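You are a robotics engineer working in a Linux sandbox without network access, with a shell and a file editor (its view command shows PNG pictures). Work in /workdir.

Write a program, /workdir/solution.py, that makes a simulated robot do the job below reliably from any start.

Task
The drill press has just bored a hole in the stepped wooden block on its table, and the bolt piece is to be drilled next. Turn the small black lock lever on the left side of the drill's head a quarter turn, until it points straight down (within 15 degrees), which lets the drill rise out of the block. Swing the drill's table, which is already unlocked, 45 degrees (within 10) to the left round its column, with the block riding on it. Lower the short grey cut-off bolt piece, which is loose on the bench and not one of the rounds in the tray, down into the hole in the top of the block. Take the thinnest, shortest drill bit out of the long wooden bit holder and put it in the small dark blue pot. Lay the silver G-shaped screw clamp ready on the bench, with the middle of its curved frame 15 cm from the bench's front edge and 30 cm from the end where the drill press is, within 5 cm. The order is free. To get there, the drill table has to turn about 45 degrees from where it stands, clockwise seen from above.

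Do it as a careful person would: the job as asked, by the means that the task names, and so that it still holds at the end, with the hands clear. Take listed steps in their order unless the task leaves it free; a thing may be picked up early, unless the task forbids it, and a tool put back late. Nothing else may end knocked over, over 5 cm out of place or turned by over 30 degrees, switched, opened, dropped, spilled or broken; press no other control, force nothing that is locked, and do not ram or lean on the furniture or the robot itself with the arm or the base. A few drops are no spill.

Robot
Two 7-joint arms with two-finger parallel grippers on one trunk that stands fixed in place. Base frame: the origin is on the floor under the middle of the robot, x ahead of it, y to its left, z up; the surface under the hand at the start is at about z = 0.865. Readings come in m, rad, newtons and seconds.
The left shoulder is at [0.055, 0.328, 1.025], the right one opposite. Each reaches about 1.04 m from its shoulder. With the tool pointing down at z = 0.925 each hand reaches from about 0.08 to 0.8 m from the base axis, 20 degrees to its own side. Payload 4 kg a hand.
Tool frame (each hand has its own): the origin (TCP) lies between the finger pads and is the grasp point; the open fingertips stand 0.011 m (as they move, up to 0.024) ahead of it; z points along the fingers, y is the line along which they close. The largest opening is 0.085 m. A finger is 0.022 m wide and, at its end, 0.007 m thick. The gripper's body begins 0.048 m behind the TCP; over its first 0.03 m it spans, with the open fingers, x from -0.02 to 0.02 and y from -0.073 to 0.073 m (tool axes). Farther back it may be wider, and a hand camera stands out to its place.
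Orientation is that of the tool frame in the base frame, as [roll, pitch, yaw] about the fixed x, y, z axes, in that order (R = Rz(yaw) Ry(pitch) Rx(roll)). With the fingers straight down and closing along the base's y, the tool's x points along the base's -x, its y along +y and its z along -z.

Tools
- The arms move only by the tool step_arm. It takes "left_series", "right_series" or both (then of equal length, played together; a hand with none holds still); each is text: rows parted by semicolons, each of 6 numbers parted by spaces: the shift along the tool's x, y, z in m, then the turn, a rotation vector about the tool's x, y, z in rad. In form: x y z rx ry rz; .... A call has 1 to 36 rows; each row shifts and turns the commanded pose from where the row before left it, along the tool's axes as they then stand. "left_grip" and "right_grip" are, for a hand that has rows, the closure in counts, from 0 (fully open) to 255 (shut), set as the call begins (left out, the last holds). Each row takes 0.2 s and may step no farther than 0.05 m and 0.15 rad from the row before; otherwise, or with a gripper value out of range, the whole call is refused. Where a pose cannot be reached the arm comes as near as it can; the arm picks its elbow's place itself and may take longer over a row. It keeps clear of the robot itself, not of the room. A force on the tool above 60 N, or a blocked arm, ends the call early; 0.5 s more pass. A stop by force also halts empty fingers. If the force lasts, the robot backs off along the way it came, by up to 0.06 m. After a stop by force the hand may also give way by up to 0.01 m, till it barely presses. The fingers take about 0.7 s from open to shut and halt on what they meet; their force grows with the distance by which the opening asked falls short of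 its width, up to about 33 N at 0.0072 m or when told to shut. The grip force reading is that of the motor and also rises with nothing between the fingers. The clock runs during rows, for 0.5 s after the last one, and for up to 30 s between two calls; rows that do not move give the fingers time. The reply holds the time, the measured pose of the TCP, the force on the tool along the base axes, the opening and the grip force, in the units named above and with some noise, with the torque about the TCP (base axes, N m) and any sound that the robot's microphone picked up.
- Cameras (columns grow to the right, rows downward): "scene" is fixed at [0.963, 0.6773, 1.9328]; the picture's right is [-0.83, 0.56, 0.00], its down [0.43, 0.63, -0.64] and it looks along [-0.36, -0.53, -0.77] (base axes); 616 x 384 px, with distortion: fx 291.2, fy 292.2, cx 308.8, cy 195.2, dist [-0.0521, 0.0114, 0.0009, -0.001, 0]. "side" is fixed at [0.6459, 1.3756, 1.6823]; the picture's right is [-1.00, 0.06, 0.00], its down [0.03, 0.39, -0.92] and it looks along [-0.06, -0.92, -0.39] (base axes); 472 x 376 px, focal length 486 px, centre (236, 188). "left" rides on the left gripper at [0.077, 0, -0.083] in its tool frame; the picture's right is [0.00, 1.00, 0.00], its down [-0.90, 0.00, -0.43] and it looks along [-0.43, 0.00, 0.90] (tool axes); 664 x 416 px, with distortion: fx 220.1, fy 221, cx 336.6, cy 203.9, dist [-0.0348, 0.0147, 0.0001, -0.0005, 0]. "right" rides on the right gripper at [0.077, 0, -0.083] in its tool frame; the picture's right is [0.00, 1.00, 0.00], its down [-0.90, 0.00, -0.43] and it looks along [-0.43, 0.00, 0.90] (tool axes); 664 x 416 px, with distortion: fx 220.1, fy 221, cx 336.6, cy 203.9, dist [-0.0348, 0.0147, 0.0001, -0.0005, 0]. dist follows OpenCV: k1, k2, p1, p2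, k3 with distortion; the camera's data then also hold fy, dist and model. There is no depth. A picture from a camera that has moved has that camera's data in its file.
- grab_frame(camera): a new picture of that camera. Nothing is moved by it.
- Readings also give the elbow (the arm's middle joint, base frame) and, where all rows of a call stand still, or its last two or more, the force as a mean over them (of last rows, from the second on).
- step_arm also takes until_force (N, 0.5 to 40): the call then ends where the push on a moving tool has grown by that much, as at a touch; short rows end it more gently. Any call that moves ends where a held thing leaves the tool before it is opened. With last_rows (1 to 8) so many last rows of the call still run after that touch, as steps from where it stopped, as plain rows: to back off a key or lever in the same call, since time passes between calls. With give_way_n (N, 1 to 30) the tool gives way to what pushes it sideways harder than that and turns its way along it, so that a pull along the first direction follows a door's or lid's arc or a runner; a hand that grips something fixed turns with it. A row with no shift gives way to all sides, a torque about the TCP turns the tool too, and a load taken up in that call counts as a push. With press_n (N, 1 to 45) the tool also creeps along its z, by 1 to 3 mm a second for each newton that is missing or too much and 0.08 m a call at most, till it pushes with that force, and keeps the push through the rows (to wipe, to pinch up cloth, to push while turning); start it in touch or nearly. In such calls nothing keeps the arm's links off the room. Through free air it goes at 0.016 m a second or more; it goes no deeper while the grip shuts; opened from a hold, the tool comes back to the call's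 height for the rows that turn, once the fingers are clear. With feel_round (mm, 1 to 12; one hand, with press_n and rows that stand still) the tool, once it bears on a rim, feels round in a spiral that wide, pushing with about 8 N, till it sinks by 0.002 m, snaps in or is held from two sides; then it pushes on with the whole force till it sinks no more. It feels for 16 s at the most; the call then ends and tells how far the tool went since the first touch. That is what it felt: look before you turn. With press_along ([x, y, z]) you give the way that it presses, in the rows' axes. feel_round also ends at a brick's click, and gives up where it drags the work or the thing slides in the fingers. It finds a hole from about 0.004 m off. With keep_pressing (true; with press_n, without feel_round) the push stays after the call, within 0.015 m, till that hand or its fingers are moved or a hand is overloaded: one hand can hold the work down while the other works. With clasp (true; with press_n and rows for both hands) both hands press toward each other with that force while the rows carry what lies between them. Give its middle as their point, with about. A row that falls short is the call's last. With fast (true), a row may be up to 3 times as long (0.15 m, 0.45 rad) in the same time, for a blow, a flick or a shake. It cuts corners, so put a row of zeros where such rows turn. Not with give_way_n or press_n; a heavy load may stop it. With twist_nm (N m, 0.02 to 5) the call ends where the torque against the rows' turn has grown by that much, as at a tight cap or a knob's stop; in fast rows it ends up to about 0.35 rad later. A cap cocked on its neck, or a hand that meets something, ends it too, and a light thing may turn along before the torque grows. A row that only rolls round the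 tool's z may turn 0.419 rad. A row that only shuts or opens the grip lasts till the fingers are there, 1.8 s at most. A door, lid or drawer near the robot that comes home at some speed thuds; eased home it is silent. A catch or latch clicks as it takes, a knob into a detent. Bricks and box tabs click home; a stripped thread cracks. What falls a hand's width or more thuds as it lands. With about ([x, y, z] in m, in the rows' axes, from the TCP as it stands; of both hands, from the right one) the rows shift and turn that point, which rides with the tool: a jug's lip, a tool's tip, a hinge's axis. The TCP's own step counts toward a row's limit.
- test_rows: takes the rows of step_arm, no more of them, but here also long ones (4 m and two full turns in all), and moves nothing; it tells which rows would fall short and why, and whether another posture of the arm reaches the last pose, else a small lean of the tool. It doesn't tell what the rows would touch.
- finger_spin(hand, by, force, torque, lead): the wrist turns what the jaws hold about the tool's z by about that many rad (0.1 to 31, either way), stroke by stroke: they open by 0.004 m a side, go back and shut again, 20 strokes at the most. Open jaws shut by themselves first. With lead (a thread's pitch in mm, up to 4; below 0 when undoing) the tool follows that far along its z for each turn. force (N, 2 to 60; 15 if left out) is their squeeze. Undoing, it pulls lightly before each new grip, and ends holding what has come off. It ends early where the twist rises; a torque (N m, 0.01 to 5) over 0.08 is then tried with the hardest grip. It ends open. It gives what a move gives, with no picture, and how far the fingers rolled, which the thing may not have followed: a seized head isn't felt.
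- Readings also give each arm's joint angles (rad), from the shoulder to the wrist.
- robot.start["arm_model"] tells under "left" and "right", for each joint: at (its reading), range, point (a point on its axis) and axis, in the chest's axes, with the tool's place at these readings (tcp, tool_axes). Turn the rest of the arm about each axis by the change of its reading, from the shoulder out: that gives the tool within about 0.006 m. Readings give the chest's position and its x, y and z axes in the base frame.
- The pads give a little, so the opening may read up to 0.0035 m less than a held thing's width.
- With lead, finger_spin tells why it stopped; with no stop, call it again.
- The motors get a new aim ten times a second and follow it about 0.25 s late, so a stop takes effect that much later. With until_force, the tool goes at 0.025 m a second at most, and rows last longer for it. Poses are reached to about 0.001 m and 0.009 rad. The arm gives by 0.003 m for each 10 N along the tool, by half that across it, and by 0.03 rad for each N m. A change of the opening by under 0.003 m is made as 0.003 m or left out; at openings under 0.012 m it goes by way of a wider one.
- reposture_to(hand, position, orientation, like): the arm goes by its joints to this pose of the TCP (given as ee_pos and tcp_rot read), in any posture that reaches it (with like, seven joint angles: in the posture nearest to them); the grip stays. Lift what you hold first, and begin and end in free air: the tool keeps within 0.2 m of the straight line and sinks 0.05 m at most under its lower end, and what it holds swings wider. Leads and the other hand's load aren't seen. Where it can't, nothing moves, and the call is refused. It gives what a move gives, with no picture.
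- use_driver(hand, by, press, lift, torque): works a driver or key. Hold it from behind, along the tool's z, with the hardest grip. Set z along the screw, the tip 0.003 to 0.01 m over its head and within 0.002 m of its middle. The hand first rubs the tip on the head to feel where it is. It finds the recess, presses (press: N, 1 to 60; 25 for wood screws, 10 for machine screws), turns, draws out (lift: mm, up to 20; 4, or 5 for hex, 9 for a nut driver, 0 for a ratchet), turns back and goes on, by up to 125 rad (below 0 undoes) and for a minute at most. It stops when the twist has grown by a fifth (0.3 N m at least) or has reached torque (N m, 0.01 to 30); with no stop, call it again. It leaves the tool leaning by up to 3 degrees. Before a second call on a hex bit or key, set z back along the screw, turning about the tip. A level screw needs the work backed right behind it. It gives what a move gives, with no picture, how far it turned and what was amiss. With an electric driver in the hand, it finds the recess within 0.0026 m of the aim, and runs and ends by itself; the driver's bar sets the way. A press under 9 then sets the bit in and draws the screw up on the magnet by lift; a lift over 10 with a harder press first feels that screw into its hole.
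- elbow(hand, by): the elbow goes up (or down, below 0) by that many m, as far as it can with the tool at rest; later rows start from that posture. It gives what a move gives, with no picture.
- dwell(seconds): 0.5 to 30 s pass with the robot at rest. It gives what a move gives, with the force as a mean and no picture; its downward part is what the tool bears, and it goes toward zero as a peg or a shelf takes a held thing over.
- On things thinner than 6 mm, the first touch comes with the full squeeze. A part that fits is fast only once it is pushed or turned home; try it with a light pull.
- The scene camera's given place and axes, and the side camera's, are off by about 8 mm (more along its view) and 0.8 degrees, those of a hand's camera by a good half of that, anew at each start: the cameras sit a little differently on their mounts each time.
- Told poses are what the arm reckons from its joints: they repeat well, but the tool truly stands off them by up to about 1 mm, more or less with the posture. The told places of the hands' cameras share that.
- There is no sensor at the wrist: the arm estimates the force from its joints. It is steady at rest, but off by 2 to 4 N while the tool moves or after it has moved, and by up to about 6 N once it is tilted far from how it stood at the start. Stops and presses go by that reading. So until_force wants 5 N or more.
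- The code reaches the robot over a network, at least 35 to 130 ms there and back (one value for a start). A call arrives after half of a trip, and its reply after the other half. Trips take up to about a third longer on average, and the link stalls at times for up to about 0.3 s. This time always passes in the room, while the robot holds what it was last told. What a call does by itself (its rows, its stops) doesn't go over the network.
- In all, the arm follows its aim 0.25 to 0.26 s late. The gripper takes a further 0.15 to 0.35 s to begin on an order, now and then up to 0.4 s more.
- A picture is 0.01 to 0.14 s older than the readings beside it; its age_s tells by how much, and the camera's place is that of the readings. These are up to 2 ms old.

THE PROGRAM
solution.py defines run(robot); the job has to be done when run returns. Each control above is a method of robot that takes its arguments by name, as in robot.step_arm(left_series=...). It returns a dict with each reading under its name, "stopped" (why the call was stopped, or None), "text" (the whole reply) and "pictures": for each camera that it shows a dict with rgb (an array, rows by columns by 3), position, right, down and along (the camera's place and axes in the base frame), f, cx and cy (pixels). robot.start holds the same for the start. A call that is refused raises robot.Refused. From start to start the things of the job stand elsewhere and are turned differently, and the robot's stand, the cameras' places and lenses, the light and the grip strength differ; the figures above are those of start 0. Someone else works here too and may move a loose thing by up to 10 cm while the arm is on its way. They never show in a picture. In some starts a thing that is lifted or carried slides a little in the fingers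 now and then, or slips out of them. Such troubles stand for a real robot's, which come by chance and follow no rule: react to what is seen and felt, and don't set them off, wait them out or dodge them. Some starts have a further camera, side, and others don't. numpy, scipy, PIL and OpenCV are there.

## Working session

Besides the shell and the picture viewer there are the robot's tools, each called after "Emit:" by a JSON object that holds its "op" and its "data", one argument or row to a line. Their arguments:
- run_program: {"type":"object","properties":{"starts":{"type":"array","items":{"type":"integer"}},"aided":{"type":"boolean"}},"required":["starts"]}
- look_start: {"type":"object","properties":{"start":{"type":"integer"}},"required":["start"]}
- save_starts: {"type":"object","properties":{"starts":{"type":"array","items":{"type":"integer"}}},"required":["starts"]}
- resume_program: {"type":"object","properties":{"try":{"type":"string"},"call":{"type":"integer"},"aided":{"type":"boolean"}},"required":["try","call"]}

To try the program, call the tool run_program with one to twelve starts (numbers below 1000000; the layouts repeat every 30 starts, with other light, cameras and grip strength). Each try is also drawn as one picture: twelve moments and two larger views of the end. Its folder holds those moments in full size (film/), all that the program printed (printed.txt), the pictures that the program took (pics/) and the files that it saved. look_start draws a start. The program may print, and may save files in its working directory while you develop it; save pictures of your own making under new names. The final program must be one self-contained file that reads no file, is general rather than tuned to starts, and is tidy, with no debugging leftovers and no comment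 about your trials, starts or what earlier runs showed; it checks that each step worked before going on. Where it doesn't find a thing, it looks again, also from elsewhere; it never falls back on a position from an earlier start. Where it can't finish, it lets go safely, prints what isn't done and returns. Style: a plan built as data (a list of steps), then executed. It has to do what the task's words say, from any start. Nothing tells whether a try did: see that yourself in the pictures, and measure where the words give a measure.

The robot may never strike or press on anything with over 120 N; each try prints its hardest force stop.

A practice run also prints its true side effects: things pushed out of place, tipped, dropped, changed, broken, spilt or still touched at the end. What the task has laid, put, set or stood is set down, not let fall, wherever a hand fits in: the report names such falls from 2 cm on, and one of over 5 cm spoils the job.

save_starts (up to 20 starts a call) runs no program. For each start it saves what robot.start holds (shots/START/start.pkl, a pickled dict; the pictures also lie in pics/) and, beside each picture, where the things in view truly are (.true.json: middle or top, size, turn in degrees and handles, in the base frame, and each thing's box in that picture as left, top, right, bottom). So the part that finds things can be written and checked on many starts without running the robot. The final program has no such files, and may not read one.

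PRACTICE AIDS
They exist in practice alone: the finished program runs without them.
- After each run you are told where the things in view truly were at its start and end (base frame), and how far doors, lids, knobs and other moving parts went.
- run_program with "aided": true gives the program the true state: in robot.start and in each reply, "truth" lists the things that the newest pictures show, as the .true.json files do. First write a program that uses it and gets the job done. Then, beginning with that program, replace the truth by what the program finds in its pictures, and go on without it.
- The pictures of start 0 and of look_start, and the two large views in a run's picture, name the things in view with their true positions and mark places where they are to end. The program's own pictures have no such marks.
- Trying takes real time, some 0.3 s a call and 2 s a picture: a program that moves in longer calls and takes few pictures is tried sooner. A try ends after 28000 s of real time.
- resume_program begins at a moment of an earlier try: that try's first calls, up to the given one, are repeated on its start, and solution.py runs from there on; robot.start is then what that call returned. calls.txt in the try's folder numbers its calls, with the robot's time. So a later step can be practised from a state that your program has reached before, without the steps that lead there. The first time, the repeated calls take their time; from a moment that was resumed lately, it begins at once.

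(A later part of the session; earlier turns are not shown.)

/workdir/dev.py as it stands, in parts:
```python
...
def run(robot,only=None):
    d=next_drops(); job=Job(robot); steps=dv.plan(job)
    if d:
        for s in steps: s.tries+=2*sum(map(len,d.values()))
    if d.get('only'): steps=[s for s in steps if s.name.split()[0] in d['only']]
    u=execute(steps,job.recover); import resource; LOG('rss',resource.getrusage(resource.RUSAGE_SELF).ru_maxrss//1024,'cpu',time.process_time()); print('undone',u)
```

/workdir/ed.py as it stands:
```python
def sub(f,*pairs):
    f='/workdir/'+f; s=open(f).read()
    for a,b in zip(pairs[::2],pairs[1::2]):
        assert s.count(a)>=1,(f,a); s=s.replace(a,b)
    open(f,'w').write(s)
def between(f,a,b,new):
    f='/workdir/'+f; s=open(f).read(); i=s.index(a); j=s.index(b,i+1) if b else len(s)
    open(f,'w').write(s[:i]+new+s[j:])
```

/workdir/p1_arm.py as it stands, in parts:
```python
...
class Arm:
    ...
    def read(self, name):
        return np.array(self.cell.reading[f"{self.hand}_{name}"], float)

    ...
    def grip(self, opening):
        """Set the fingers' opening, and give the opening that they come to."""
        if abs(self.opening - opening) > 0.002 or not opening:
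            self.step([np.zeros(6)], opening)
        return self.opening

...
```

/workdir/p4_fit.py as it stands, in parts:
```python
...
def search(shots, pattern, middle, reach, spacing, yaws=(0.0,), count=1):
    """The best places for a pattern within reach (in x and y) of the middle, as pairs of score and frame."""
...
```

```bash
cd /workdir && for s in 98 101; do echo == $s; awk '/===== put the bit/{p=1} p' runs/049_start$s/log.txt | grep -vE "fit |sightings|likeness|look " | cut -c1-230 | sed -n '20,48p'; done; grep -h -B1 -A2 "w 0.003[0-9] f[0-9]* {'left_grip': 255\|w 0.00[012][0-9] f[0-9]* {'left_grip': 255" runs/04[3-6]*/log.txt | grep "grip': 255" | awk '{print $(NF-4),$(NF-3),$(NF-2)}' | sort | uniq -c | sort -k3 | head -40
```

```text
== 98
[150 332s] step l [0.8488 0.485  0.9891] F [ 3.7  0.7 -3.7] w 0.0243 f0   
[150 332s]   reach l 30 ways az -0 p 42 cost 0.0 q [-0.2  0.8  0.1  1.2  2.4 -0.4 -2.3] cpu0.9
[152 333s]   recheck ok cpu0.1
[152 333s]   note bit [0.9096 0.4855 0.873 ] -0.3  err [-0.4 -0.5] true [0.91  0.486 0.903] yaw 30.0 tilt 180 cpu0.0
[153 340s] step l [0.8995 0.4839 0.9441] F [ 3.   0.7 -4.1] w 0.0243 f0 {'until_force': 9}  
[155 341s]   recheck ok cpu0.1
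[155 341s]   note bit [0.9095 0.4848 0.873 ] -0.3  err [-0.5 -1.2] true [0.91  0.486 0.903] yaw 30.0 tilt 180 cpu0.0
[156 344s] step l [0.8996 0.4843 0.9441] F [ 2.5  0.9 -3.2] w 0.0027 f33 {'left_grip': 255}  
[157 346s]   HELD bit [-52.  -2.  61.] vs foot [ 0.  2. -8.] tilt 179 yaw 31.0 w 0.0000 T 
[157 346s] step l [0.8995 0.4834 0.9832] F [ 2.6  1.3 -2.8] w 0.0000 f30  stopped in row 8 (left hand): the held thing left the tool; the commanded pose is now the measured one {'stopped in row 8 (left hand)': 'the held thing left
[157 346s] TROUBLE the bit slipped out of the fingers
[157 346s]   note bit [0.9095 0.4831 0.865 ] -0.3 FALLEN err [-0.5 -1.9] true [0.91  0.485 0.904] yaw 31.0 tilt 179 cpu0.0
[158 348s] step l [0.8995 0.4836 0.9833] F [ 3.5 -0.2 -4.2] w 0.0167 f0 {'left_grip': 204}  
[159 349s] step l [0.899  0.4831 1.0289] F [ 3.9  1.4 -4.5] w 0.0167 f0   
[159 349s] ===== put the bit in the pot
[160 352s] step l [0.7741 0.3308 0.9904] F [ 3.7 -0.4 -1.5] w 0.0167 f0   
[161 354s] step l [0.7727 0.3285 0.9909] F [ 4.6  1.  -4.5] w 0.0167 f0   
[161 354s]   reach l 112 ways az 8 p 28 cost 0.5 q [-0.1  0.6 -0.3  1.8  2.4  0.5 -2.4] cpu0.1
[162 355s] step l [0.7728 0.3287 0.9911] F [ 4.9  1.  -4.1] w 0.0851 f0 {'left_grip': 0}  
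[165 360s] step l [0.7224 0.3296 1.1706] F [ 4.4 -0.7 -2.6] w 0.0851 f0   
[166 362s] step l [0.7818 0.3959 0.9918] F [ 4.1  0.9 -3.1] w 0.0851 f0   
[167 363s] step l [0.7804 0.3987 0.991 ] F [ 3.8  0.5 -3.5] w 0.0851 f0   
[167 363s]   reach l 112 ways az -21 p 28 cost 0.0 q [-0.2  0.7  0.2  1.6  1.3 -0.7 -1. ] cpu0.4
[169 364s]   note holder [0.9099 0.4843 0.865 ] -0.3  err [-0.1 -0.7] true [0.91  0.485 0.904] yaw 31.0 tilt 180 cpu0.0
[169 364s]   note bit [0.9099 0.4843 0.873 ] -0.3  err [-0.1 -0.7] true [0.91  0.485 0.904] yaw 31.0 tilt 180 cpu0.0
[169 364s]   best_hold bit ('left', 42, 0) cpu1.9
[170 369s] step l [0.7804 0.3986 0.9908] F [ 3.4  0.4 -3.7] w 0.0251 f0 {'left_grip': 180}  
[171 372s] step l [0.8533 0.5092 0.9897] F [ 2.9  0.  -3.4] w 0.0251 f0   
[172 374s] step l [0.8537 0.5105 0.9874] F [ 3.3 -0.2 -2.2] w 0.0251 f0   
== 101
[147 308s] step r [ 0.4524 -0.7184  1.1765] F [-0.5 -1.2  1.9] w 0.0851 f0   
[147 308s]   reach r 24 ways az -50 p 70 cost 0.0 q [-0.1  0.5  1.2  1.1 -0.5  1.4  0.3] cpu0.8
[148 310s] step l [0.4437 0.7216 1.1742] F [-0.3  1.  -0.9] w 0.0244 f0 {'left_grip': 180}  
[149 315s] step l [0.9064 0.3648 0.9894] F [ 1.3 -1.  -1.6] w 0.0244 f0   
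[150 317s] step l [0.9071 0.362  0.9884] F [ 1.6 -0.8 -0.9] w 0.0244 f0   
[150 317s]   reach l 30 ways az -24 p 42 cost 0.0 q [-0.5  1.2 -1.2  0.8  0.9  0.8  0.3] cpu0.3
[152 318s]   recheck ok cpu0.1
[152 318s]   note bit [0.9622 0.3354 0.873 ] -0.4  err [ 2.2 -0.6] true [0.96  0.336 0.903] yaw 30.0 tilt 180 cpu0.0
[153 323s] step l [0.9529 0.3383 0.9429] F [ 1.9 -0.2  0. ] w 0.0244 f0 {'until_force': 9}  
[155 324s]   recheck ok cpu0.1
[155 324s]   note bit [0.9618 0.3359 0.873 ] -0.4  err [ 1.8 -0.1] true [0.96  0.336 0.903] yaw 30.0 tilt 180 cpu0.0
[156 327s] step l [0.9526 0.3391 0.9431] F [ 2.1 -0.6 -0.5] w 0.0029 f33 {'left_grip': 255}  
[157 329s]   HELD bit [-24.   0.  32.] vs foot [-2.  1. 31.] tilt 180 yaw 31.0 w 0.0029 T 
[157 329s] step l [0.9522 0.3394 0.9893] F [ 3.1 -0.6 -0.7] w 0.0029 f33   
[158 332s]   HELD bit [-24.   0.  33.] vs foot [-1.  1. 30.] tilt 180 yaw 31.0 w 0.0029 T 
[158 332s] step l [0.9326 0.3388 1.0679] F [ 2.5 -1.1 -0.4] w 0.0029 f33   
[159 335s]   HELD bit [-25.   1.  32.] vs foot [-2.  1. 30.] tilt 180 yaw 11.0 w 0.0029 T 
[159 335s] step l [0.8521 0.0037 1.0302] F [ 3.1 -1.6  0. ] w 0.0029 f33   
[160 336s]   HELD bit [-24.   1.  32.] vs foot [-2.  1. 31.] tilt 179 yaw 11.0 w 0.0029 T 
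[160 336s] step l [0.8519 0.0039 1.0277] F [ 2.9 -1.5 -1.2] w 0.0029 f33   
[160 336s]   reach l 5 ways az -45 p 42 cost 0.3 q [-0.   1.2 -1.2  0.7  0.9  0.8  0.2] cpu1.4
[161 337s]   HELD bit [-25.   0.  32.] vs foot [-2.  1. 30.] tilt 179 yaw 10.0 w 0.0029 T 
[161 337s] step l [ 0.8618 -0.0063  0.9909] F [ 2.9 -1.7 -0.4] w 0.0029 f33   
[162 339s]   HELD bit [-25.   0.  32.] vs foot [-2.  1. 30.] tilt 179 yaw 11.0 w 0.0029 T 
[162 339s] step l [ 0.8627 -0.0067  0.948 ] F [ 3.2 -0.6  0.8] w 0.0029 f34 {'until_force': 6}  
[163 340s]   HELD bit [-24.  -0.  32.] vs foot [-1.  1. 31.] tilt 179 yaw 11.0 w 0.0029 T 
[164 340s]   HELD bit [-24.  -0.  32.] vs foot [-1.  1. 31.] tilt 179 yaw 11.0 w 0.0029 T 
[164 340s]   is_over_pot True cpu0.0
[165 343s]   MOVED bit [ 0.868 -0.012  0.909] -> [ 0.868 -0.011  0.9  ] tilt 179 yaw 11.0
      1 w 0.0000 f17
      1 w 0.0026 f24
      1 w 0.0027 f18
      1 w 0.0027 f19
      1 w 0.0027 f21
      1 w 0.0027 f25
      3 w 0.0028 f17
      1 w 0.0028 f18
      2 w 0.0028 f25
      1 w 0.0028 f28
      1 w 0.0028 f37
      1 w 0.0029 f22
      1 w 0.0029 f23
      2 w 0.0029 f35
      1 w 0.0029 f40
      1 w 0.0029 f41
      1 w 0.0030 f34
```

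```bash
cd /workdir && python3 - <<'E'
from ed import *
sub('dev.py',"s.tries+=2*sum(map(len,d.values()))","s.tries+=sum(len(v) for k,v in d.items() if k!='only')")
E
cat > drops.json <<'E'
[{"bit":[["holder",0.003,0.002,0.045]],"only":["find","put"]},
 {"bit":[["holder",-0.003,-0.003,0.05]],"only":["find","put"]},
 {"bit":[["holder",-0.07,-0.1,0.10]],"only":["find","put"]},
 {"bit":[["holder",-0.08,-0.3,0.10]],"only":["find","put"]},
 {"bit":[["holder",-0.02,0.0,0.09]],"only":["find","put"]}]
E
```

```text
(no output)
```

Emit:
{"op": "run_program", "data": {
  "starts": [14,15,0,1,3],
  "aided": true
}}

```text
start 14: the program ran to its end; ended at 709 s after 402 calls; force stops 0; side effects: none; picture: runs/050_start14/film.png
truly, at the start (base frame, m): quill lock lever middle [0.61, -0.303, 1.272], turned to 90.0 degrees (shut 0.0, open 90.0); drill table middle [0.676, -0.347, 0.978], turned to 0.0 degrees (shut 0.0, open 60.0); cut-off bolt piece middle [0.348, -0.095, 0.878], turned -74.0 degrees; holding block bore top [0.652, -0.361, 1.009], turned -90.0 degrees; 3 mm drill bit middle [0.91, 0.386, 0.903], turned 30.0 degrees; dip pot middle [0.814, 0.14, 0.89], turned 25.0 degrees; rusty screw clamp middle [0.544, 0.097, 0.877], turned -86.0 degrees; workbench top [0.65, 0.49, 0.865], turned -90.0 degrees; start button middle [0.589, -0.347, 1.289], slid to -0.0 (shut 0.0, open 0.004); chuck sleeve middle [0.652, -0.361, 1.155], turned to 0.0 degrees (shut -290.0, open 700.0); 9.5 mm drill bit middle [0.652, -0.361, 1.089], turned -90.0 degrees; chuck collar middle [0.652, -0.361, 1.179], turned to -0.0 degrees (shut 0.0, open 360.0); speed dial middle [0.582, -0.367, 1.319], turned to -0.0 degrees (shut 0.0, open 220.0); vice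 screw middle [0.57, 0.319, 0.908], turned to -0.0 degrees (shut -4200.0, open 3540.0); split holding block middle [0.652, -0.355, 1.01], turned -90.0 degrees; quill middle [0.652, -0.361, 1.256], slid to -0.0 (shut -0.036, open 0.014)
truly, at the end (base frame, m): quill lock lever middle [0.61, -0.303, 1.272], turned to 90.0 degrees (shut 0.0, open 90.0); drill table middle [0.676, -0.347, 0.978], turned to 0.0 degrees (shut 0.0, open 60.0); holding block bore top [0.652, -0.361, 1.009], turned -90.0 degrees; 3 mm drill bit middle [0.759, 0.258, 0.866], turned -53.0 degrees; dip pot middle [0.814, 0.14, 0.89], turned 25.0 degrees; rusty screw clamp middle [0.544, 0.097, 0.877], turned -86.0 degrees; workbench top [0.65, 0.49, 0.865], turned -90.0 degrees; centre punch middle [0.76, 0.199, 0.869], turned 0.0 degrees; thread tap middle [0.675, 0.205, 0.874], turned -10.0 degrees; aluminium flat bar middle [0.72, 0.31, 0.87], turned -70.0 degrees; 7 mm drill bit middle [0.91, 0.25, 0.927], turned -170.0 degrees; 8 mm drill bit middle [0.91, 0.216, 0.931], turned -130.0 degrees; 6 mm drill bit middle [0.91, 0.284, 0.919], turned 150.0 degrees; drill bit stand middle [0.91, 0.25, 0.882], turned -90.0 degrees; 5 mm drill bit middle [0.91, 0.318, 0.916], turned 110.0 degrees; vice screw middle [0.57, 0.319, 0.908], turned to -0.0 degrees (shut -4200.0, open 3540.0)
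truly, parts that move: quill lock lever turns from 0 (shut) to 90 (open) degrees: 90 at the start, 90 to 90 on the way, 90 at the end; drill table turns from 0 (shut) to 60 (open) degrees: 0 at the start, 0 to 0 on the way, 0 at the end; start button slides from 0 (shut) to 4 (open) mm: -0 at the start, -0 to -0 on the way, -0 at the end; chuck sleeve turns from -290 (shut) to 700 (open) degrees: 0 at the start, 0 to 0 on the way, 0 at the end; chuck collar turns from 0 (shut) to 360 (open) degrees: -0 at the start, -0 to -0 on the way, -0 at the end; speed dial turns from 0 (shut) to 220 (open) degrees: -0 at the start, -0 to -0 on the way, -0 at the end; vice screw turns from -4200 (shut) to 3540 (open) degrees: -0 at the start, -0 to -0 on the way, -0 at the end; quill slides from -36 (shut) to 14 (open) mm: -0 at the start, -0 to -0 on the way, -0 at the end
put the bit in the pot: the bit slipped out of the fingers
put the bit in the pot: the bit did not come between the fingers
put the bit in the pot: the bit did not come between the fingers
put the bit in the pot: the bit did not come between the fingers
put the bit in the pot: the bit did not come between the fingers
put the bit in the pot: the bit did not come between the fingers
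put the bit in the pot: the bit slipped out of the fingers
put the bit in the pot: the bit did not come between the fingers
put the bit in the pot: the bit slipped out of the fingers
put the bit in the pot: the bit slipped out of the fingers
put the bit in the pot: the bit did not come between the fingers
undone ['put the bit in the pot']

start 15: the program ran to its end; ended at 797 s after 415 calls; force stops 0; side effects: none; picture: runs/050_start15/film.png
truly, at the start (base frame, m): quill lock lever middle [0.61, -0.253, 1.272], turned to 90.0 degrees (shut 0.0, open 90.0); drill table middle [0.676, -0.297, 0.978], turned to 0.0 degrees (shut 0.0, open 60.0); cut-off bolt piece middle [0.425, 0.046, 0.878], turned -143.0 degrees; holding block bore top [0.652, -0.311, 1.009], turned -90.0 degrees; 3 mm drill bit middle [0.91, 0.436, 0.903], turned 30.0 degrees; dip pot middle [1.017, 0.059, 0.89], turned -13.0 degrees; rusty screw clamp middle [0.551, 0.211, 0.877], turned -93.0 degrees; workbench top [0.65, 0.54, 0.865], turned -90.0 degrees; start button middle [0.589, -0.297, 1.289], slid to -0.0 (shut 0.0, open 0.004); chuck sleeve middle [0.652, -0.311, 1.155], turned to 0.0 degrees (shut -290.0, open 700.0); 9.5 mm drill bit middle [0.652, -0.311, 1.089], turned -90.0 degrees; speed dial middle [0.582, -0.317, 1.319], turned to -0.0 degrees (shut 0.0, open 220.0); chuck collar middle [0.652, -0.311, 1.179], turned to -0.0 degrees (shut 0.0, open 360.0); vice screw middle [0.57, 0.369, 0.908], turned to -0.0 degrees (shut -4200.0, open 3540.0); quill middle [0.652, -0.311, 1.256], slid to -0.0 (shut -0.036, open 0.014); split holding block middle [0.652, -0.305, 1.01], turned -90.0 degrees
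truly, at the end (base frame, m): quill lock lever middle [0.61, -0.253, 1.272], turned to 90.0 degrees (shut 0.0, open 90.0); drill table middle [0.676, -0.297, 0.978], turned to 0.0 degrees (shut 0.0, open 60.0); cut-off bolt piece middle [0.425, 0.046, 0.878], turned -143.0 degrees; holding block bore top [0.652, -0.311, 1.009], turned -90.0 degrees; 3 mm drill bit middle [0.857, 0.475, 0.866], turned -97.0 degrees; dip pot middle [1.017, 0.059, 0.89], turned -13.0 degrees; rusty screw clamp middle [0.551, 0.211, 0.877], turned -93.0 degrees; workbench top [0.65, 0.54, 0.865], turned -90.0 degrees; split holding block middle [0.652, -0.305, 1.01], turned -90.0 degrees; 9.5 mm drill bit middle [0.652, -0.311, 1.089], turned -90.0 degrees; chuck sleeve middle [0.652, -0.311, 1.155], turned to 0.0 degrees (shut -290.0, open 700.0); pine offcut middle [0.55, 0.69, 0.875], turned -78.0 degrees; chuck collar middle [0.652, -0.311, 1.179], turned to -0.0 degrees (shut 0.0, open 360.0); start button middle [0.589, -0.297, 1.289], slid to -0.0 (shut 0.0, open 0.004); speed dial middle [0.582, -0.317, 1.319], turned to -0.0 degrees (shut 0.0, open 220.0); pine packer middle [0.64, 0.68, 0.881], turned -98.0 degrees
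truly, parts that move: quill lock lever turns from 0 (shut) to 90 (open) degrees: 90 at the start, 90 to 90 on the way, 90 at the end; drill table turns from 0 (shut) to 60 (open) degrees: 0 at the start, 0 to 0 on the way, 0 at the end; start button slides from 0 (shut) to 4 (open) mm: -0 at the start, -0 to -0 on the way, -0 at the end; chuck sleeve turns from -290 (shut) to 700 (open) degrees: 0 at the start, 0 to 0 on the way, 0 at the end; speed dial turns from 0 (shut) to 220 (open) degrees: -0 at the start, -0 to -0 on the way, -0 at the end; chuck collar turns from 0 (shut) to 360 (open) degrees: -0 at the start, -0 to -0 on the way, -0 at the end; vice screw turns from -4200 (shut) to 3540 (open) degrees: -0 at the start, -0 to -0 on the way, -0 at the end; quill slides from -36 (shut) to 14 (open) mm: -0 at the start, -0 to -0 on the way, -0 at the end
put the bit in the pot: the bit slipped out of the fingers
put the bit in the pot: the bit did not come between the fingers
put the bit in the pot: the bit is not to be seen
put the bit in the pot: the bit is not to be seen
put the bit in the pot: the bit is not to be seen
undone ['put the bit in the pot']

start 0: the program ran to its end; ended at 371 s after 244 calls; force stops 0; side effects: none; picture: runs/050_start0/film.png
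truly, at the start (base frame, m): quill lock lever middle [0.61, -0.253, 1.272], turned to 90.0 degrees (shut 0.0, open 90.0); drill table middle [0.676, -0.297, 0.978], turned to 0.0 degrees (shut 0.0, open 60.0); cut-off bolt piece middle [0.656, -0.183, 0.878], turned -9.0 degrees; holding block bore top [0.652, -0.311, 1.009], turned -90.0 degrees; 3 mm drill bit middle [0.91, 0.436, 0.903], turned 30.0 degrees; dip pot middle [0.851, 0.048, 0.89], turned 48.0 degrees; rusty screw clamp middle [0.547, 0.077, 0.877], turned -91.0 degrees; workbench top [0.65, 0.54, 0.865], turned -90.0 degrees; chuck sleeve middle [0.652, -0.311, 1.155], turned to 0.0 degrees (shut -290.0, open 700.0); 9.5 mm drill bit middle [0.652, -0.311, 1.089], turned -90.0 degrees; chuck collar middle [0.652, -0.311, 1.179], turned to -0.0 degrees (shut 0.0, open 360.0); vice screw middle [0.57, 0.369, 0.908], turned to -0.0 degrees (shut -4200.0, open 3540.0); quill middle [0.652, -0.311, 1.256], slid to -0.0 (shut -0.036, open 0.014); split holding block middle [0.652, -0.305, 1.01], turned -90.0 degrees; vice jaw middle [0.57, 0.46, 0.897], slid to -0.0 (shut -0.035, open 0.03); drill vice middle [0.57, 0.447, 0.893], turned -90.0 degrees
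truly, at the end (base frame, m): quill lock lever middle [0.61, -0.253, 1.272], turned to 90.0 degrees (shut 0.0, open 90.0); drill table middle [0.676, -0.297, 0.978], turned to 0.0 degrees (shut 0.0, open 60.0); holding block bore top [0.652, -0.311, 1.009], turned -90.0 degrees; 3 mm drill bit middle [0.973, 0.43, 0.866], turned 30.0 degrees; dip pot middle [0.851, 0.048, 0.89], turned 48.0 degrees; rusty screw clamp middle [0.547, 0.077, 0.877], turned -91.0 degrees; workbench top [0.65, 0.54, 0.865], turned -90.0 degrees; 4 mm drill bit middle [0.91, 0.402, 0.91], turned 70.0 degrees; 5 mm drill bit middle [0.91, 0.368, 0.916], turned 110.0 degrees; 6 mm drill bit middle [0.91, 0.334, 0.919], turned 150.0 degrees; safety goggles middle [0.82, 0.56, 0.902], turned -90.0 degrees; 7 mm drill bit middle [0.91, 0.3, 0.927], turned -170.0 degrees; oil can middle [0.99, 0.56, 0.958], turned -50.0 degrees; drill bit stand middle [0.91, 0.3, 0.882], turned -90.0 degrees; hex bolt middle [1.025, 0.424, 0.872], turned 25.0 degrees; 8 mm drill bit middle [0.91, 0.266, 0.931], turned -130.0 degrees
truly, parts that move: quill lock lever turns from 0 (shut) to 90 (open) degrees: 90 at the start, 90 to 90 on the way, 90 at the end; drill table turns from 0 (shut) to 60 (open) degrees: 0 at the start, 0 to 0 on the way, 0 at the end; chuck sleeve turns from -290 (shut) to 700 (open) degrees: 0 at the start, 0 to 0 on the way, 0 at the end; chuck collar turns from 0 (shut) to 360 (open) degrees: -0 at the start, -0 to -0 on the way, -0 at the end; vice screw turns from -4200 (shut) to 3540 (open) degrees: -0 at the start, -0 to -0 on the way, -0 at the end; quill slides from -36 (shut) to 14 (open) mm: -0 at the start, -0 to -0 on the way, -0 at the end; vice jaw slides from -35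 (shut) to 30 (open) mm: -0 at the start, -0 to -0 on the way, -0 at the end; clamp pad slides from -34 (shut) to 58 (open) mm: 0 at the start, 0 to 0 on the way, 0 at the end
put the bit in the pot: the bit slipped out of the fingers
put the bit in the pot: neither arm finds a clear way to the bit
put the bit in the pot: neither arm finds a clear way to the bit
put the bit in the pot: neither arm finds a clear way to the bit
put the bit in the pot: neither arm finds a clear way to the bit
put the bit in the pot: neither arm finds a clear way to the bit
put the bit in the pot: neither arm finds a clear way to the bit
put the bit in the pot: neither arm finds a clear way to the bit
put the bit in the pot: neither arm finds a clear way to the bit
put the bit in the pot: neither arm finds a clear way to the bit
put the bit in the pot: neither arm finds a clear way to the bit
undone ['put the bit in the pot']

start 1: the program ran to its end; ended at 959 s after 512 calls; force stops 0; side effects: none; picture: runs/050_start1/film.png
truly, at the start (base frame, m): quill lock lever middle [0.66, -0.353, 1.272], turned to 90.0 degrees (shut 0.0, open 90.0); drill table middle [0.726, -0.397, 0.978], turned to 0.0 degrees (shut 0.0, open 60.0); cut-off bolt piece middle [0.391, -0.286, 0.878], turned 153.0 degrees; holding block bore top [0.702, -0.411, 1.009], turned -90.0 degrees; dip pot middle [0.867, -0.11, 0.89], turned -57.0 degrees; rusty screw clamp middle [0.602, 0.045, 0.877], turned -90.0 degrees; workbench top [0.7, 0.44, 0.865], turned -90.0 degrees; chuck sleeve middle [0.702, -0.411, 1.155], turned to 0.0 degrees (shut -290.0, open 700.0); vice screw middle [0.62, 0.269, 0.908], turned to -0.0 degrees (shut -4200.0, open 3540.0); 9.5 mm drill bit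 middle [0.702, -0.411, 1.089], turned -90.0 degrees; vice jaw middle [0.62, 0.36, 0.897], slid to -0.0 (shut -0.035, open 0.03); chuck collar middle [0.702, -0.411, 1.179], turned to -0.0 degrees (shut 0.0, open 360.0); drill vice middle [0.62, 0.347, 0.893], turned -90.0 degrees; split holding block middle [0.702, -0.405, 1.01], turned -90.0 degrees; quill middle [0.702, -0.411, 1.256], slid to -0.0 (shut -0.036, open 0.014); middle bench drawer middle [0.451, 0.37, 0.743], slid to 0.0 (shut 0.0, open 0.34)
truly, at the end (base frame, m): quill lock lever middle [0.66, -0.353, 1.272], turned to 90.0 degrees (shut 0.0, open 90.0); drill table middle [0.726, -0.397, 0.978], turned to 0.0 degrees (shut 0.0, open 60.0); cut-off bolt piece middle [0.391, -0.286, 0.878], turned 153.0 degrees; holding block bore top [0.702, -0.411, 1.009], turned -90.0 degrees; 3 mm drill bit middle [0.743, -0.016, 0.866], turned 30.0 degrees; dip pot middle [0.867, -0.11, 0.89], turned -57.0 degrees; rusty screw clamp middle [0.602, 0.045, 0.877], turned -90.0 degrees; workbench top [0.7, 0.44, 0.865], turned -90.0 degrees; steel round middle [0.74, -0.077, 0.874], turned 25.0 degrees; centre punch middle [0.805, 0.149, 0.869], turned -6.0 degrees; thread tap middle [0.725, 0.155, 0.874], turned -10.0 degrees; steel round middle [0.769, -0.091, 0.874], turned -15.0 degrees; brass round middle [0.763, -0.122, 0.874], turned 70.0 degrees; stock tray middle [0.76, -0.13, 0.873], turned -90.0 degrees; clamp pad middle [0.565, 0.034, 0.877], slid to 0.0 (shut -0.034, open 0.058); 12 mm drill bit middle [0.96, 0.064, 0.948], turned 30.0 degrees
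truly, parts that move: quill lock lever turns from 0 (shut) to 90 (open) degrees: 90 at the start, 90 to 90 on the way, 90 at the end; drill table turns from 0 (shut) to 60 (open) degrees: 0 at the start, 0 to 0 on the way, 0 at the end; chuck sleeve turns from -290 (shut) to 700 (open) degrees: 0 at the start, 0 to 0 on the way, 0 at the end; vice screw turns from -4200 (shut) to 3540 (open) degrees: -0 at the start, -0 to -0 on the way, -0 at the end; vice jaw slides from -35 (shut) to 30 (open) mm: -0 at the start, -0 to -0 on the way, -0 at the end; chuck collar turns from 0 (shut) to 360 (open) degrees: -0 at the start, -0 to -0 on the way, -0 at the end; quill slides from -36 (shut) to 14 (open) mm: -0 at the start, -0 to -0 on the way, -0 at the end; middle bench drawer slides from 0 (shut) to 340 (open) mm: 0 at the start, 0 to 0 on the way, 0 at the end
put the bit in the pot: the bit slipped out of the fingers
put the bit in the pot: the bit did not come between the fingers
put the bit in the pot: the bit slipped out of the fingers
put the bit in the pot: the bit did not come between the fingers
put the bit in the pot: the bit did not come between the fingers
put the bit in the pot: the bit slipped out of the fingers
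put the bit in the pot: the bit slipped out of the fingers
put the bit in the pot: the bit slipped out of the fingers
put the bit in the pot: the bit slipped out of the fingers
put the bit in the pot: the bit did not come between the fingers
put the bit in the pot: the bit did not come between the fingers
undone ['put the bit in the pot']

start 3: the program ran to its end; ended at 547 s after 329 calls; force stops 0; side effects: none; picture: runs/050_start3/film.png
truly, at the start (base frame, m): quill lock lever middle [0.61, -0.303, 1.272], turned to 90.0 degrees (shut 0.0, open 90.0); drill table middle [0.676, -0.347, 0.978], turned to 0.0 degrees (shut 0.0, open 60.0); cut-off bolt piece middle [0.431, -0.237, 0.878], turned -132.0 degrees; holding block bore top [0.652, -0.361, 1.009], turned -90.0 degrees; 3 mm drill bit middle [0.91, 0.386, 0.903], turned 30.0 degrees; dip pot middle [1.015, 0.078, 0.89], turned 41.0 degrees; rusty screw clamp middle [0.552, 0.095, 0.877], turned -90.0 degrees; workbench top [0.65, 0.49, 0.865], turned -90.0 degrees; start button middle [0.589, -0.347, 1.289], slid to -0.0 (shut 0.0, open 0.004); chuck sleeve middle [0.652, -0.361, 1.155], turned to 0.0 degrees (shut -290.0, open 700.0); 9.5 mm drill bit middle [0.652, -0.361, 1.089], turned -90.0 degrees; chuck collar middle [0.652, -0.361, 1.179], turned to -0.0 degrees (shut 0.0, open 360.0); speed dial middle [0.582, -0.367, 1.319], turned to -0.0 degrees (shut 0.0, open 220.0); vice screw middle [0.57, 0.319, 0.908], turned to -0.0 degrees (shut -4200.0, open 3540.0); split holding block middle [0.652, -0.355, 1.01], turned -90.0 degrees; quill middle [0.652, -0.361, 1.256], slid to -0.0 (shut -0.036, open 0.014)
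truly, at the end (base frame, m): quill lock lever middle [0.61, -0.303, 1.272], turned to 90.0 degrees (shut 0.0, open 90.0); drill table middle [0.676, -0.347, 0.978], turned to 0.0 degrees (shut 0.0, open 60.0); holding block bore top [0.652, -0.361, 1.009], turned -90.0 degrees; 3 mm drill bit middle [0.869, 0.178, 0.866], turned 24.0 degrees; dip pot middle [1.015, 0.078, 0.89], turned 41.0 degrees; rusty screw clamp middle [0.552, 0.095, 0.877], turned -90.0 degrees; centre punch middle [0.76, 0.2, 0.869], turned 0.0 degrees; 8 mm drill bit middle [0.911, 0.216, 0.931], turned -130.0 degrees; 7 mm drill bit middle [0.911, 0.25, 0.927], turned -170.0 degrees; 6 mm drill bit middle [0.911, 0.284, 0.919], turned 150.0 degrees; 10 mm drill bit middle [0.911, 0.148, 0.939], turned -50.0 degrees; aluminium flat bar middle [0.72, 0.31, 0.87], turned -70.0 degrees; thread tap middle [0.675, 0.205, 0.874], turned -10.0 degrees; 5 mm drill bit middle [0.911, 0.318, 0.916], turned 110.0 degrees; drill bit stand middle [0.911, 0.25, 0.882], turned -90.0 degrees; 12 mm drill bit middle [0.911, 0.114, 0.948], turned 30.0 degrees
truly, parts that move: quill lock lever turns from 0 (shut) to 90 (open) degrees: 90 at the start, 90 to 90 on the way, 90 at the end; drill table turns from 0 (shut) to 60 (open) degrees: 0 at the start, 0 to 0 on the way, 0 at the end; start button slides from 0 (shut) to 4 (open) mm: -0 at the start, -0 to -0 on the way, -0 at the end; chuck sleeve turns from -290 (shut) to 700 (open) degrees: 0 at the start, 0 to 0 on the way, 0 at the end; chuck collar turns from 0 (shut) to 360 (open) degrees: -0 at the start, -0 to -0 on the way, -0 at the end; speed dial turns from 0 (shut) to 220 (open) degrees: -0 at the start, -0 to -0 on the way, -0 at the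 end; vice screw turns from -4200 (shut) to 3540 (open) degrees: -0 at the start, -0 to -0 on the way, -0 at the end; quill slides from -36 (shut) to 14 (open) mm: -0 at the start, -0 to -0 on the way, -0 at the end
put the bit in the pot: the bit slipped out of the fingers
put the bit in the pot: the bit did not come between the fingers
put the bit in the pot: the bit did not come between the fingers
put the bit in the pot: the bit did not come between the fingers
put the bit in the pot: the bit did not come between the fingers
put the bit in the pot: neither arm finds a clear way to the bit
put the bit in the pot: neither arm finds a clear way to the bit
put the bit in the pot: neither arm finds a clear way to the bit
put the bit in the pot: the bit did not come between the fingers
put the bit in the pot: neither arm finds a clear way to the bit
put the bit in the pot: neither arm finds a clear way to the bit
undone ['put the bit in the pot']
```

```bash
cd /workdir; grep -nE "DROP|TROUBLE|note bit|MOVED bit|HELD|best_hold|grip': 255|until_force|recheck" runs/050_start14/log.txt | cut -c1-200 | sed -n '8,90p'
```

```text
103:[69 143s]   recheck ok cpu0.1
104:[69 143s]   note bit [0.9088 0.3862 0.873 ] -0.0  err [-1.2  0.2] true [0.91  0.386 0.903] yaw 30.0 tilt 180 cpu0.0
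105:[70 146s] step l [0.8999 0.3922 0.9417] F [-1.  -1.2 -0.4] w 0.0029 f19 {'left_grip': 255}  
106:[71 148s]   HELD bit [-20.  -1.  35.] vs foot [ 1. -1. 30.] tilt 180 yaw 31.0 w 0.0029 T 
108:[71 148s] DROPPING bit holder [0.8392 0.287  0.965 ]
109:[72 150s]   HELD bit [-20.  -0.  36.] vs foot [ 2. -0. 30.] tilt 179 yaw 54.0 w 0.0029 T 
111:[73 150s]   HELD bit [-21.  -1.  36.] vs foot [ 2.  0. 29.] tilt 179 yaw 53.0 w 0.0029 T 
114:[74 152s]   HELD bit [-118.   41.  119.] vs foot [-12. -40. -98.] tilt 90 yaw -18.0 w 0.0300 T 
116:[75 155s]   HELD bit [-119.   41.  119.] vs foot [-13. -40. -99.] tilt 90 yaw -20.0 w 0.0000 T 
117:[75 155s] step l [0.8297 0.2874 1.0339] F [-0.5 -1.2 -1.1] w 0.0000 f18 {'left_grip': 255}  
118:[75 155s] TROUBLE the bit slipped out of the fingers
119:[75 155s]   note bit [0.8398 0.2846 0.865 ] -0.0 FALLEN err [12.8 39.6] true [0.827 0.245 0.866] yaw -20.0 tilt 90 cpu0.0
155:[102 193s]   note bit [0.8263 0.2453 0.865 ] 70.8 FALLEN err [-0.7  0.3] true [0.827 0.245 0.866] yaw -20.0 tilt 90 cpu0.0
156:[102 193s]   best_hold bit ('left', 22, 6) cpu1.6
157:[102 193s]   best_hold bit ('left', 22, 6) cpu1.5
166:[107 204s]   recheck ok cpu0.1
167:[107 204s]   note bit [0.8272 0.2456 0.865 ] 69.7 FALLEN err [0.2 0.6] true [0.827 0.245 0.866] yaw -20.0 tilt 90 cpu0.0
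168:[108 209s] step l [0.8197 0.2234 0.8913] F [-0.1 -1.7  1.7] w 0.0253 f0 {'until_force': 9}  
173:[110 210s]   recheck ok cpu0.1
174:[110 210s]   note bit [0.8261 0.2472 0.865 ] 75.9 FALLEN err [-0.9  2.2] true [0.827 0.245 0.866] yaw -20.0 tilt 90 cpu0.0
175:[111 211s] step l [0.8201 0.2232 0.8937] F [ 0.1 -1.8  3.1] w 0.0000 f17 {'left_grip': 255}  
178:[113 214s] TROUBLE the bit did not come between the fingers
206:[133 246s]   note bit [0.8309 0.2433 0.865 ] 63.6 FALLEN err [-1.1  0.3] true [0.832 0.243 0.866] yaw 154.0 tilt 90 cpu0.0
207:[133 246s]   best_hold bit ('left', 22, 6) cpu1.4
208:[133 246s]   best_hold bit ('left', 22, 6) cpu1.4
217:[138 258s]   recheck ok cpu0.1
218:[138 258s]   note bit [0.831 0.244 0.865] 63.4 FALLEN err [-1.  1.] true [0.832 0.243 0.866] yaw 154.0 tilt 90 cpu0.0
219:[139 262s] step l [0.8216 0.2237 0.8909] F [ 0.2 -2.5  0.5] w 0.0249 f0 {'until_force': 9}  
224:[141 264s]   recheck ok cpu0.1
225:[141 264s]   note bit [0.8314 0.2431 0.865 ] 62.5 FALLEN err [-0.6  0.1] true [0.832 0.243 0.866] yaw 154.0 tilt 90 cpu0.0
226:[142 265s]   MOVED bit [0.832 0.243 0.866] -> [0.841 0.234 0.866] tilt 90 yaw -53.0
227:[142 265s] step l [0.8214 0.2232 0.8933] F [-1.5 -1.3  4. ] w 0.0000 f19 {'left_grip': 255}  
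228:[143 266s]   MOVED bit [0.841 0.234 0.866] -> [0.845 0.227 0.866] tilt 90 yaw -54.0
231:[144 268s] TROUBLE the bit did not come between the fingers
255:[161 292s]   note bit [0.8424 0.2289 0.865 ] 35.2 FALLEN err [-1.6 -0.1] true [0.844 0.229 0.866] yaw 126.0 tilt 90 cpu0.0
256:[161 292s]   best_hold bit ('left', 22, 6) cpu1.5
257:[161 292s]   best_hold bit ('left', 22, 6) cpu1.5
266:[166 303s]   recheck ok cpu0.1
267:[166 303s]   note bit [0.8437 0.2301 0.865 ] 34.1 FALLEN err [-0.3  1.1] true [0.844 0.229 0.866] yaw 126.0 tilt 90 cpu0.0
268:[167 308s]   MOVED bit [0.844 0.229 0.866] -> [0.788 0.3   0.866] tilt 90 yaw 134.0
269:[167 308s] step l [0.8266 0.2179 0.8907] F [-0.9 -2.4  2.4] w 0.0253 f0 {'until_force': 9}  
274:[169 309s]   recheck FAILED cpu0.1
276:[170 310s] TROUBLE the bit did not come between the fingers
314:[198 355s]   note bit [0.7873 0.3009 0.865 ] 43.3 FALLEN err [-0.7  0.9] true [0.788 0.3   0.866] yaw 134.0 tilt 90 cpu0.0
315:[198 355s]   best_hold bit ('left', 7, 1) cpu1.7
316:[198 355s]   best_hold bit ('left', 7, 1) cpu1.6
325:[203 367s]   recheck ok cpu0.1
326:[203 367s]   note bit [0.7882 0.3019 0.865 ] 43.1 FALLEN err [0.2 1.9] true [0.788 0.3   0.866] yaw 134.0 tilt 90 cpu0.0
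327:[204 372s] step l [0.7735 0.2909 0.8913] F [-0.6 -2.2 -1.2] w 0.0249 f0 {'until_force': 9}  
332:[206 373s]   recheck ok cpu0.1
333:[206 373s]   note bit [0.7884 0.302  0.865 ] 43.5 FALLEN err [0.4 2. ] true [0.788 0.3   0.866] yaw 134.0 tilt 90 cpu0.0
334:[207 375s] step l [0.7739 0.2907 0.8925] F [-0.6 -2.1  0.3] w 0.0000 f19 {'left_grip': 255}  
337:[209 378s] TROUBLE the bit did not come between the fingers
361:[226 401s]   note bit [0.7888 0.2977 0.865 ] 39.4 FALLEN err [-1.2 -0.3] true [0.79  0.298 0.866] yaw 129.0 tilt 90 cpu0.0
362:[226 401s]   best_hold bit ('left', 7, 1) cpu1.6
363:[226 401s]   best_hold bit ('left', 7, 1) cpu1.6
372:[231 413s]   recheck ok cpu0.1
373:[231 413s]   note bit [0.7888 0.2987 0.865 ] 38.6 FALLEN err [-1.2  0.7] true [0.79  0.298 0.866] yaw 129.0 tilt 90 cpu0.0
374:[232 417s] step l [0.7733 0.288  0.891 ] F [-0.8 -2.   0.6] w 0.0256 f0 {'until_force': 9}  
379:[234 418s]   recheck ok cpu0.1
380:[234 418s]   note bit [0.7914 0.3002 0.865 ] 39.1 FALLEN err [1.4 2.2] true [0.79  0.298 0.866] yaw 129.0 tilt 90 cpu0.0
381:[235 420s] step l [0.7737 0.288  0.8924] F [ 0.1 -1.5  3.2] w 0.0000 f19 {'left_grip': 255}  
382:[236 421s]   MOVED bit [0.791 0.296 0.866] -> [0.795 0.291 0.866] tilt 90 yaw -57.0
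385:[237 423s] TROUBLE the bit did not come between the fingers
409:[254 445s]   note bit [0.7944 0.291  0.865 ] 33.3 FALLEN err [-0.6 -0. ] true [0.795 0.291 0.866] yaw -57.0 tilt 90 cpu0.0
410:[254 445s]   best_hold bit ('left', 7, 1) cpu1.6
411:[254 445s]   best_hold bit ('left', 7, 1) cpu1.6
420:[259 457s]   recheck ok cpu0.1
421:[259 457s]   note bit [0.7939 0.2913 0.865 ] 32.5 FALLEN err [-1.1  0.3] true [0.795 0.291 0.866] yaw -57.0 tilt 90 cpu0.0
422:[260 461s] step l [0.777  0.2815 0.8893] F [-0.6 -1.   0.8] w 0.0249 f0 {'until_force': 9}  
427:[262 462s]   recheck ok cpu0.1
428:[262 462s]   note bit [0.7958 0.2921 0.865 ] 33.5 FALLEN err [0.8 1.1] true [0.795 0.291 0.866] yaw -57.0 tilt 90 cpu0.0
429:[263 464s] step l [0.777  0.2813 0.8897] F [-0.4 -1.2  0.5] w 0.0029 f19 {'left_grip': 255}  
430:[264 466s]   HELD bit [-6.  1. 63.] vs foot [-33. -19. -39.] tilt 90 yaw -58.0 w 0.0000 T 
432:[264 466s] TROUBLE the bit slipped out of the fingers
433:[264 466s]   note bit [0.8208 0.3095 0.865 ] 33.5 FALLEN err [32.8 19.5] true [0.788 0.29  0.866] yaw -58.0 tilt 90 cpu0.0
464:[286 503s]   note bit [0.7859 0.29   0.865 ] 32.2 FALLEN err [-1.1 -0. ] true [0.787 0.29  0.866] yaw 122.0 tilt 90 cpu0.0
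465:[286 503s]   best_hold bit ('left', 7, 1) cpu1.7
466:[286 503s]   best_hold bit ('left', 7, 1) cpu1.7
475:[291 517s]   recheck ok cpu0.1
476:[291 517s]   note bit [0.7866 0.2908 0.865 ] 31.4 FALLEN err [-0.4  0.8] true [0.787 0.29  0.866] yaw 122.0 tilt 90 cpu0.0
477:[292 521s] step l [0.7707 0.2828 0.8895] F [-0.5 -2.1  1.2] w 0.0253 f0 {'until_force': 9}  
482:[294 522s]   recheck ok cpu0.1
```

```bash
cd /workdir && python3 - <<'E'
import glob,re,numpy as np
for f in sorted(glob.glob('runs/0*/log.txt')):
    L=open(f).read().split('\n'); grip=None; dropped=False; n=0
    for i,l in enumerate(L):
        m=re.match(r'\[(\d+) (\d+)s\] (step|repo) (.) \[([^\]]*)\].*w (\S+) f',l)
        if m:
            p=np.array(m[5].split(),float); last=(int(m[1]),int(m[2]),p,l)
            if "grip': 255" in l and float(m[6])>0.002: grip=last; dropped=False
        if 'DROPPING' in l: dropped=True
        if 'TROUBLE' in l and 'slipped' in l and grip and not dropped and not f.startswith('runs/050'):
            row=re.search(r'row (\d+)',last[3])
            print(f[5:-8],l.split('the ')[1].split()[0],'calls',last[0]-grip[0],'dt',last[1]-grip[1],'moved',((last[2]-grip[2])*1000).round(),'row',row and row[1])
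E
```

```text
017_start23 bolt calls 3 dt 5 moved [248. -68. 140.] row 9
019_start39 bolt calls 3 dt 5 moved [202. -51. 121.] row 7
020_start12 bit calls 1 dt 1 moved [ 0. -0. 12.] row 3
020_start12 bit calls 1 dt 1 moved [0. 0. 2.] row 2
020_start12 bit calls 1 dt 0 moved [0. 1. 2.] row 1
020_start12 bit calls 1 dt 3 moved [-0.  0. 43.] row None
020_start12 bit calls 1 dt 3 moved [-0.  1. 45.] row 8
020_start12 bit calls 3 dt 4 moved [ 51. -17.  58.] row 5
020_start12 bit calls 1 dt 2 moved [ 0.  1. 45.] row 8
020_start12 bit calls 1 dt 2 moved [-0.  0. 44.] row 8
020_start12 bit calls 3 dt 4 moved [ 27. -15.  52.] row 3
020_start12 bit calls 1 dt 2 moved [-1.  0. 40.] row 8
020_start12 bit calls 1 dt 2 moved [ 1. -1. 44.] row 8
021_start64 bolt calls 2 dt 5 moved [132. -40. 157.] row 6
034_start14 bolt calls 2 dt 4 moved [ 54. -22.  97.] row 8
043_start16 bolt calls 2 dt 4 moved [157. -24. 106.] row 6
043_start16 clamp calls 2 dt 4 moved [ -0.  -1. 144.] row 3
043_start16 clamp calls 1 dt 2 moved [ 0. -0. 41.] row 8
043_start18 clamp calls 2 dt 6 moved [-18.  11. 123.] row 3
047_start1 bolt calls 1 dt 2 moved [ 0.  1. 41.] row 8
049_start98 bit calls 1 dt 2 moved [-0. -1. 39.] row 8
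```

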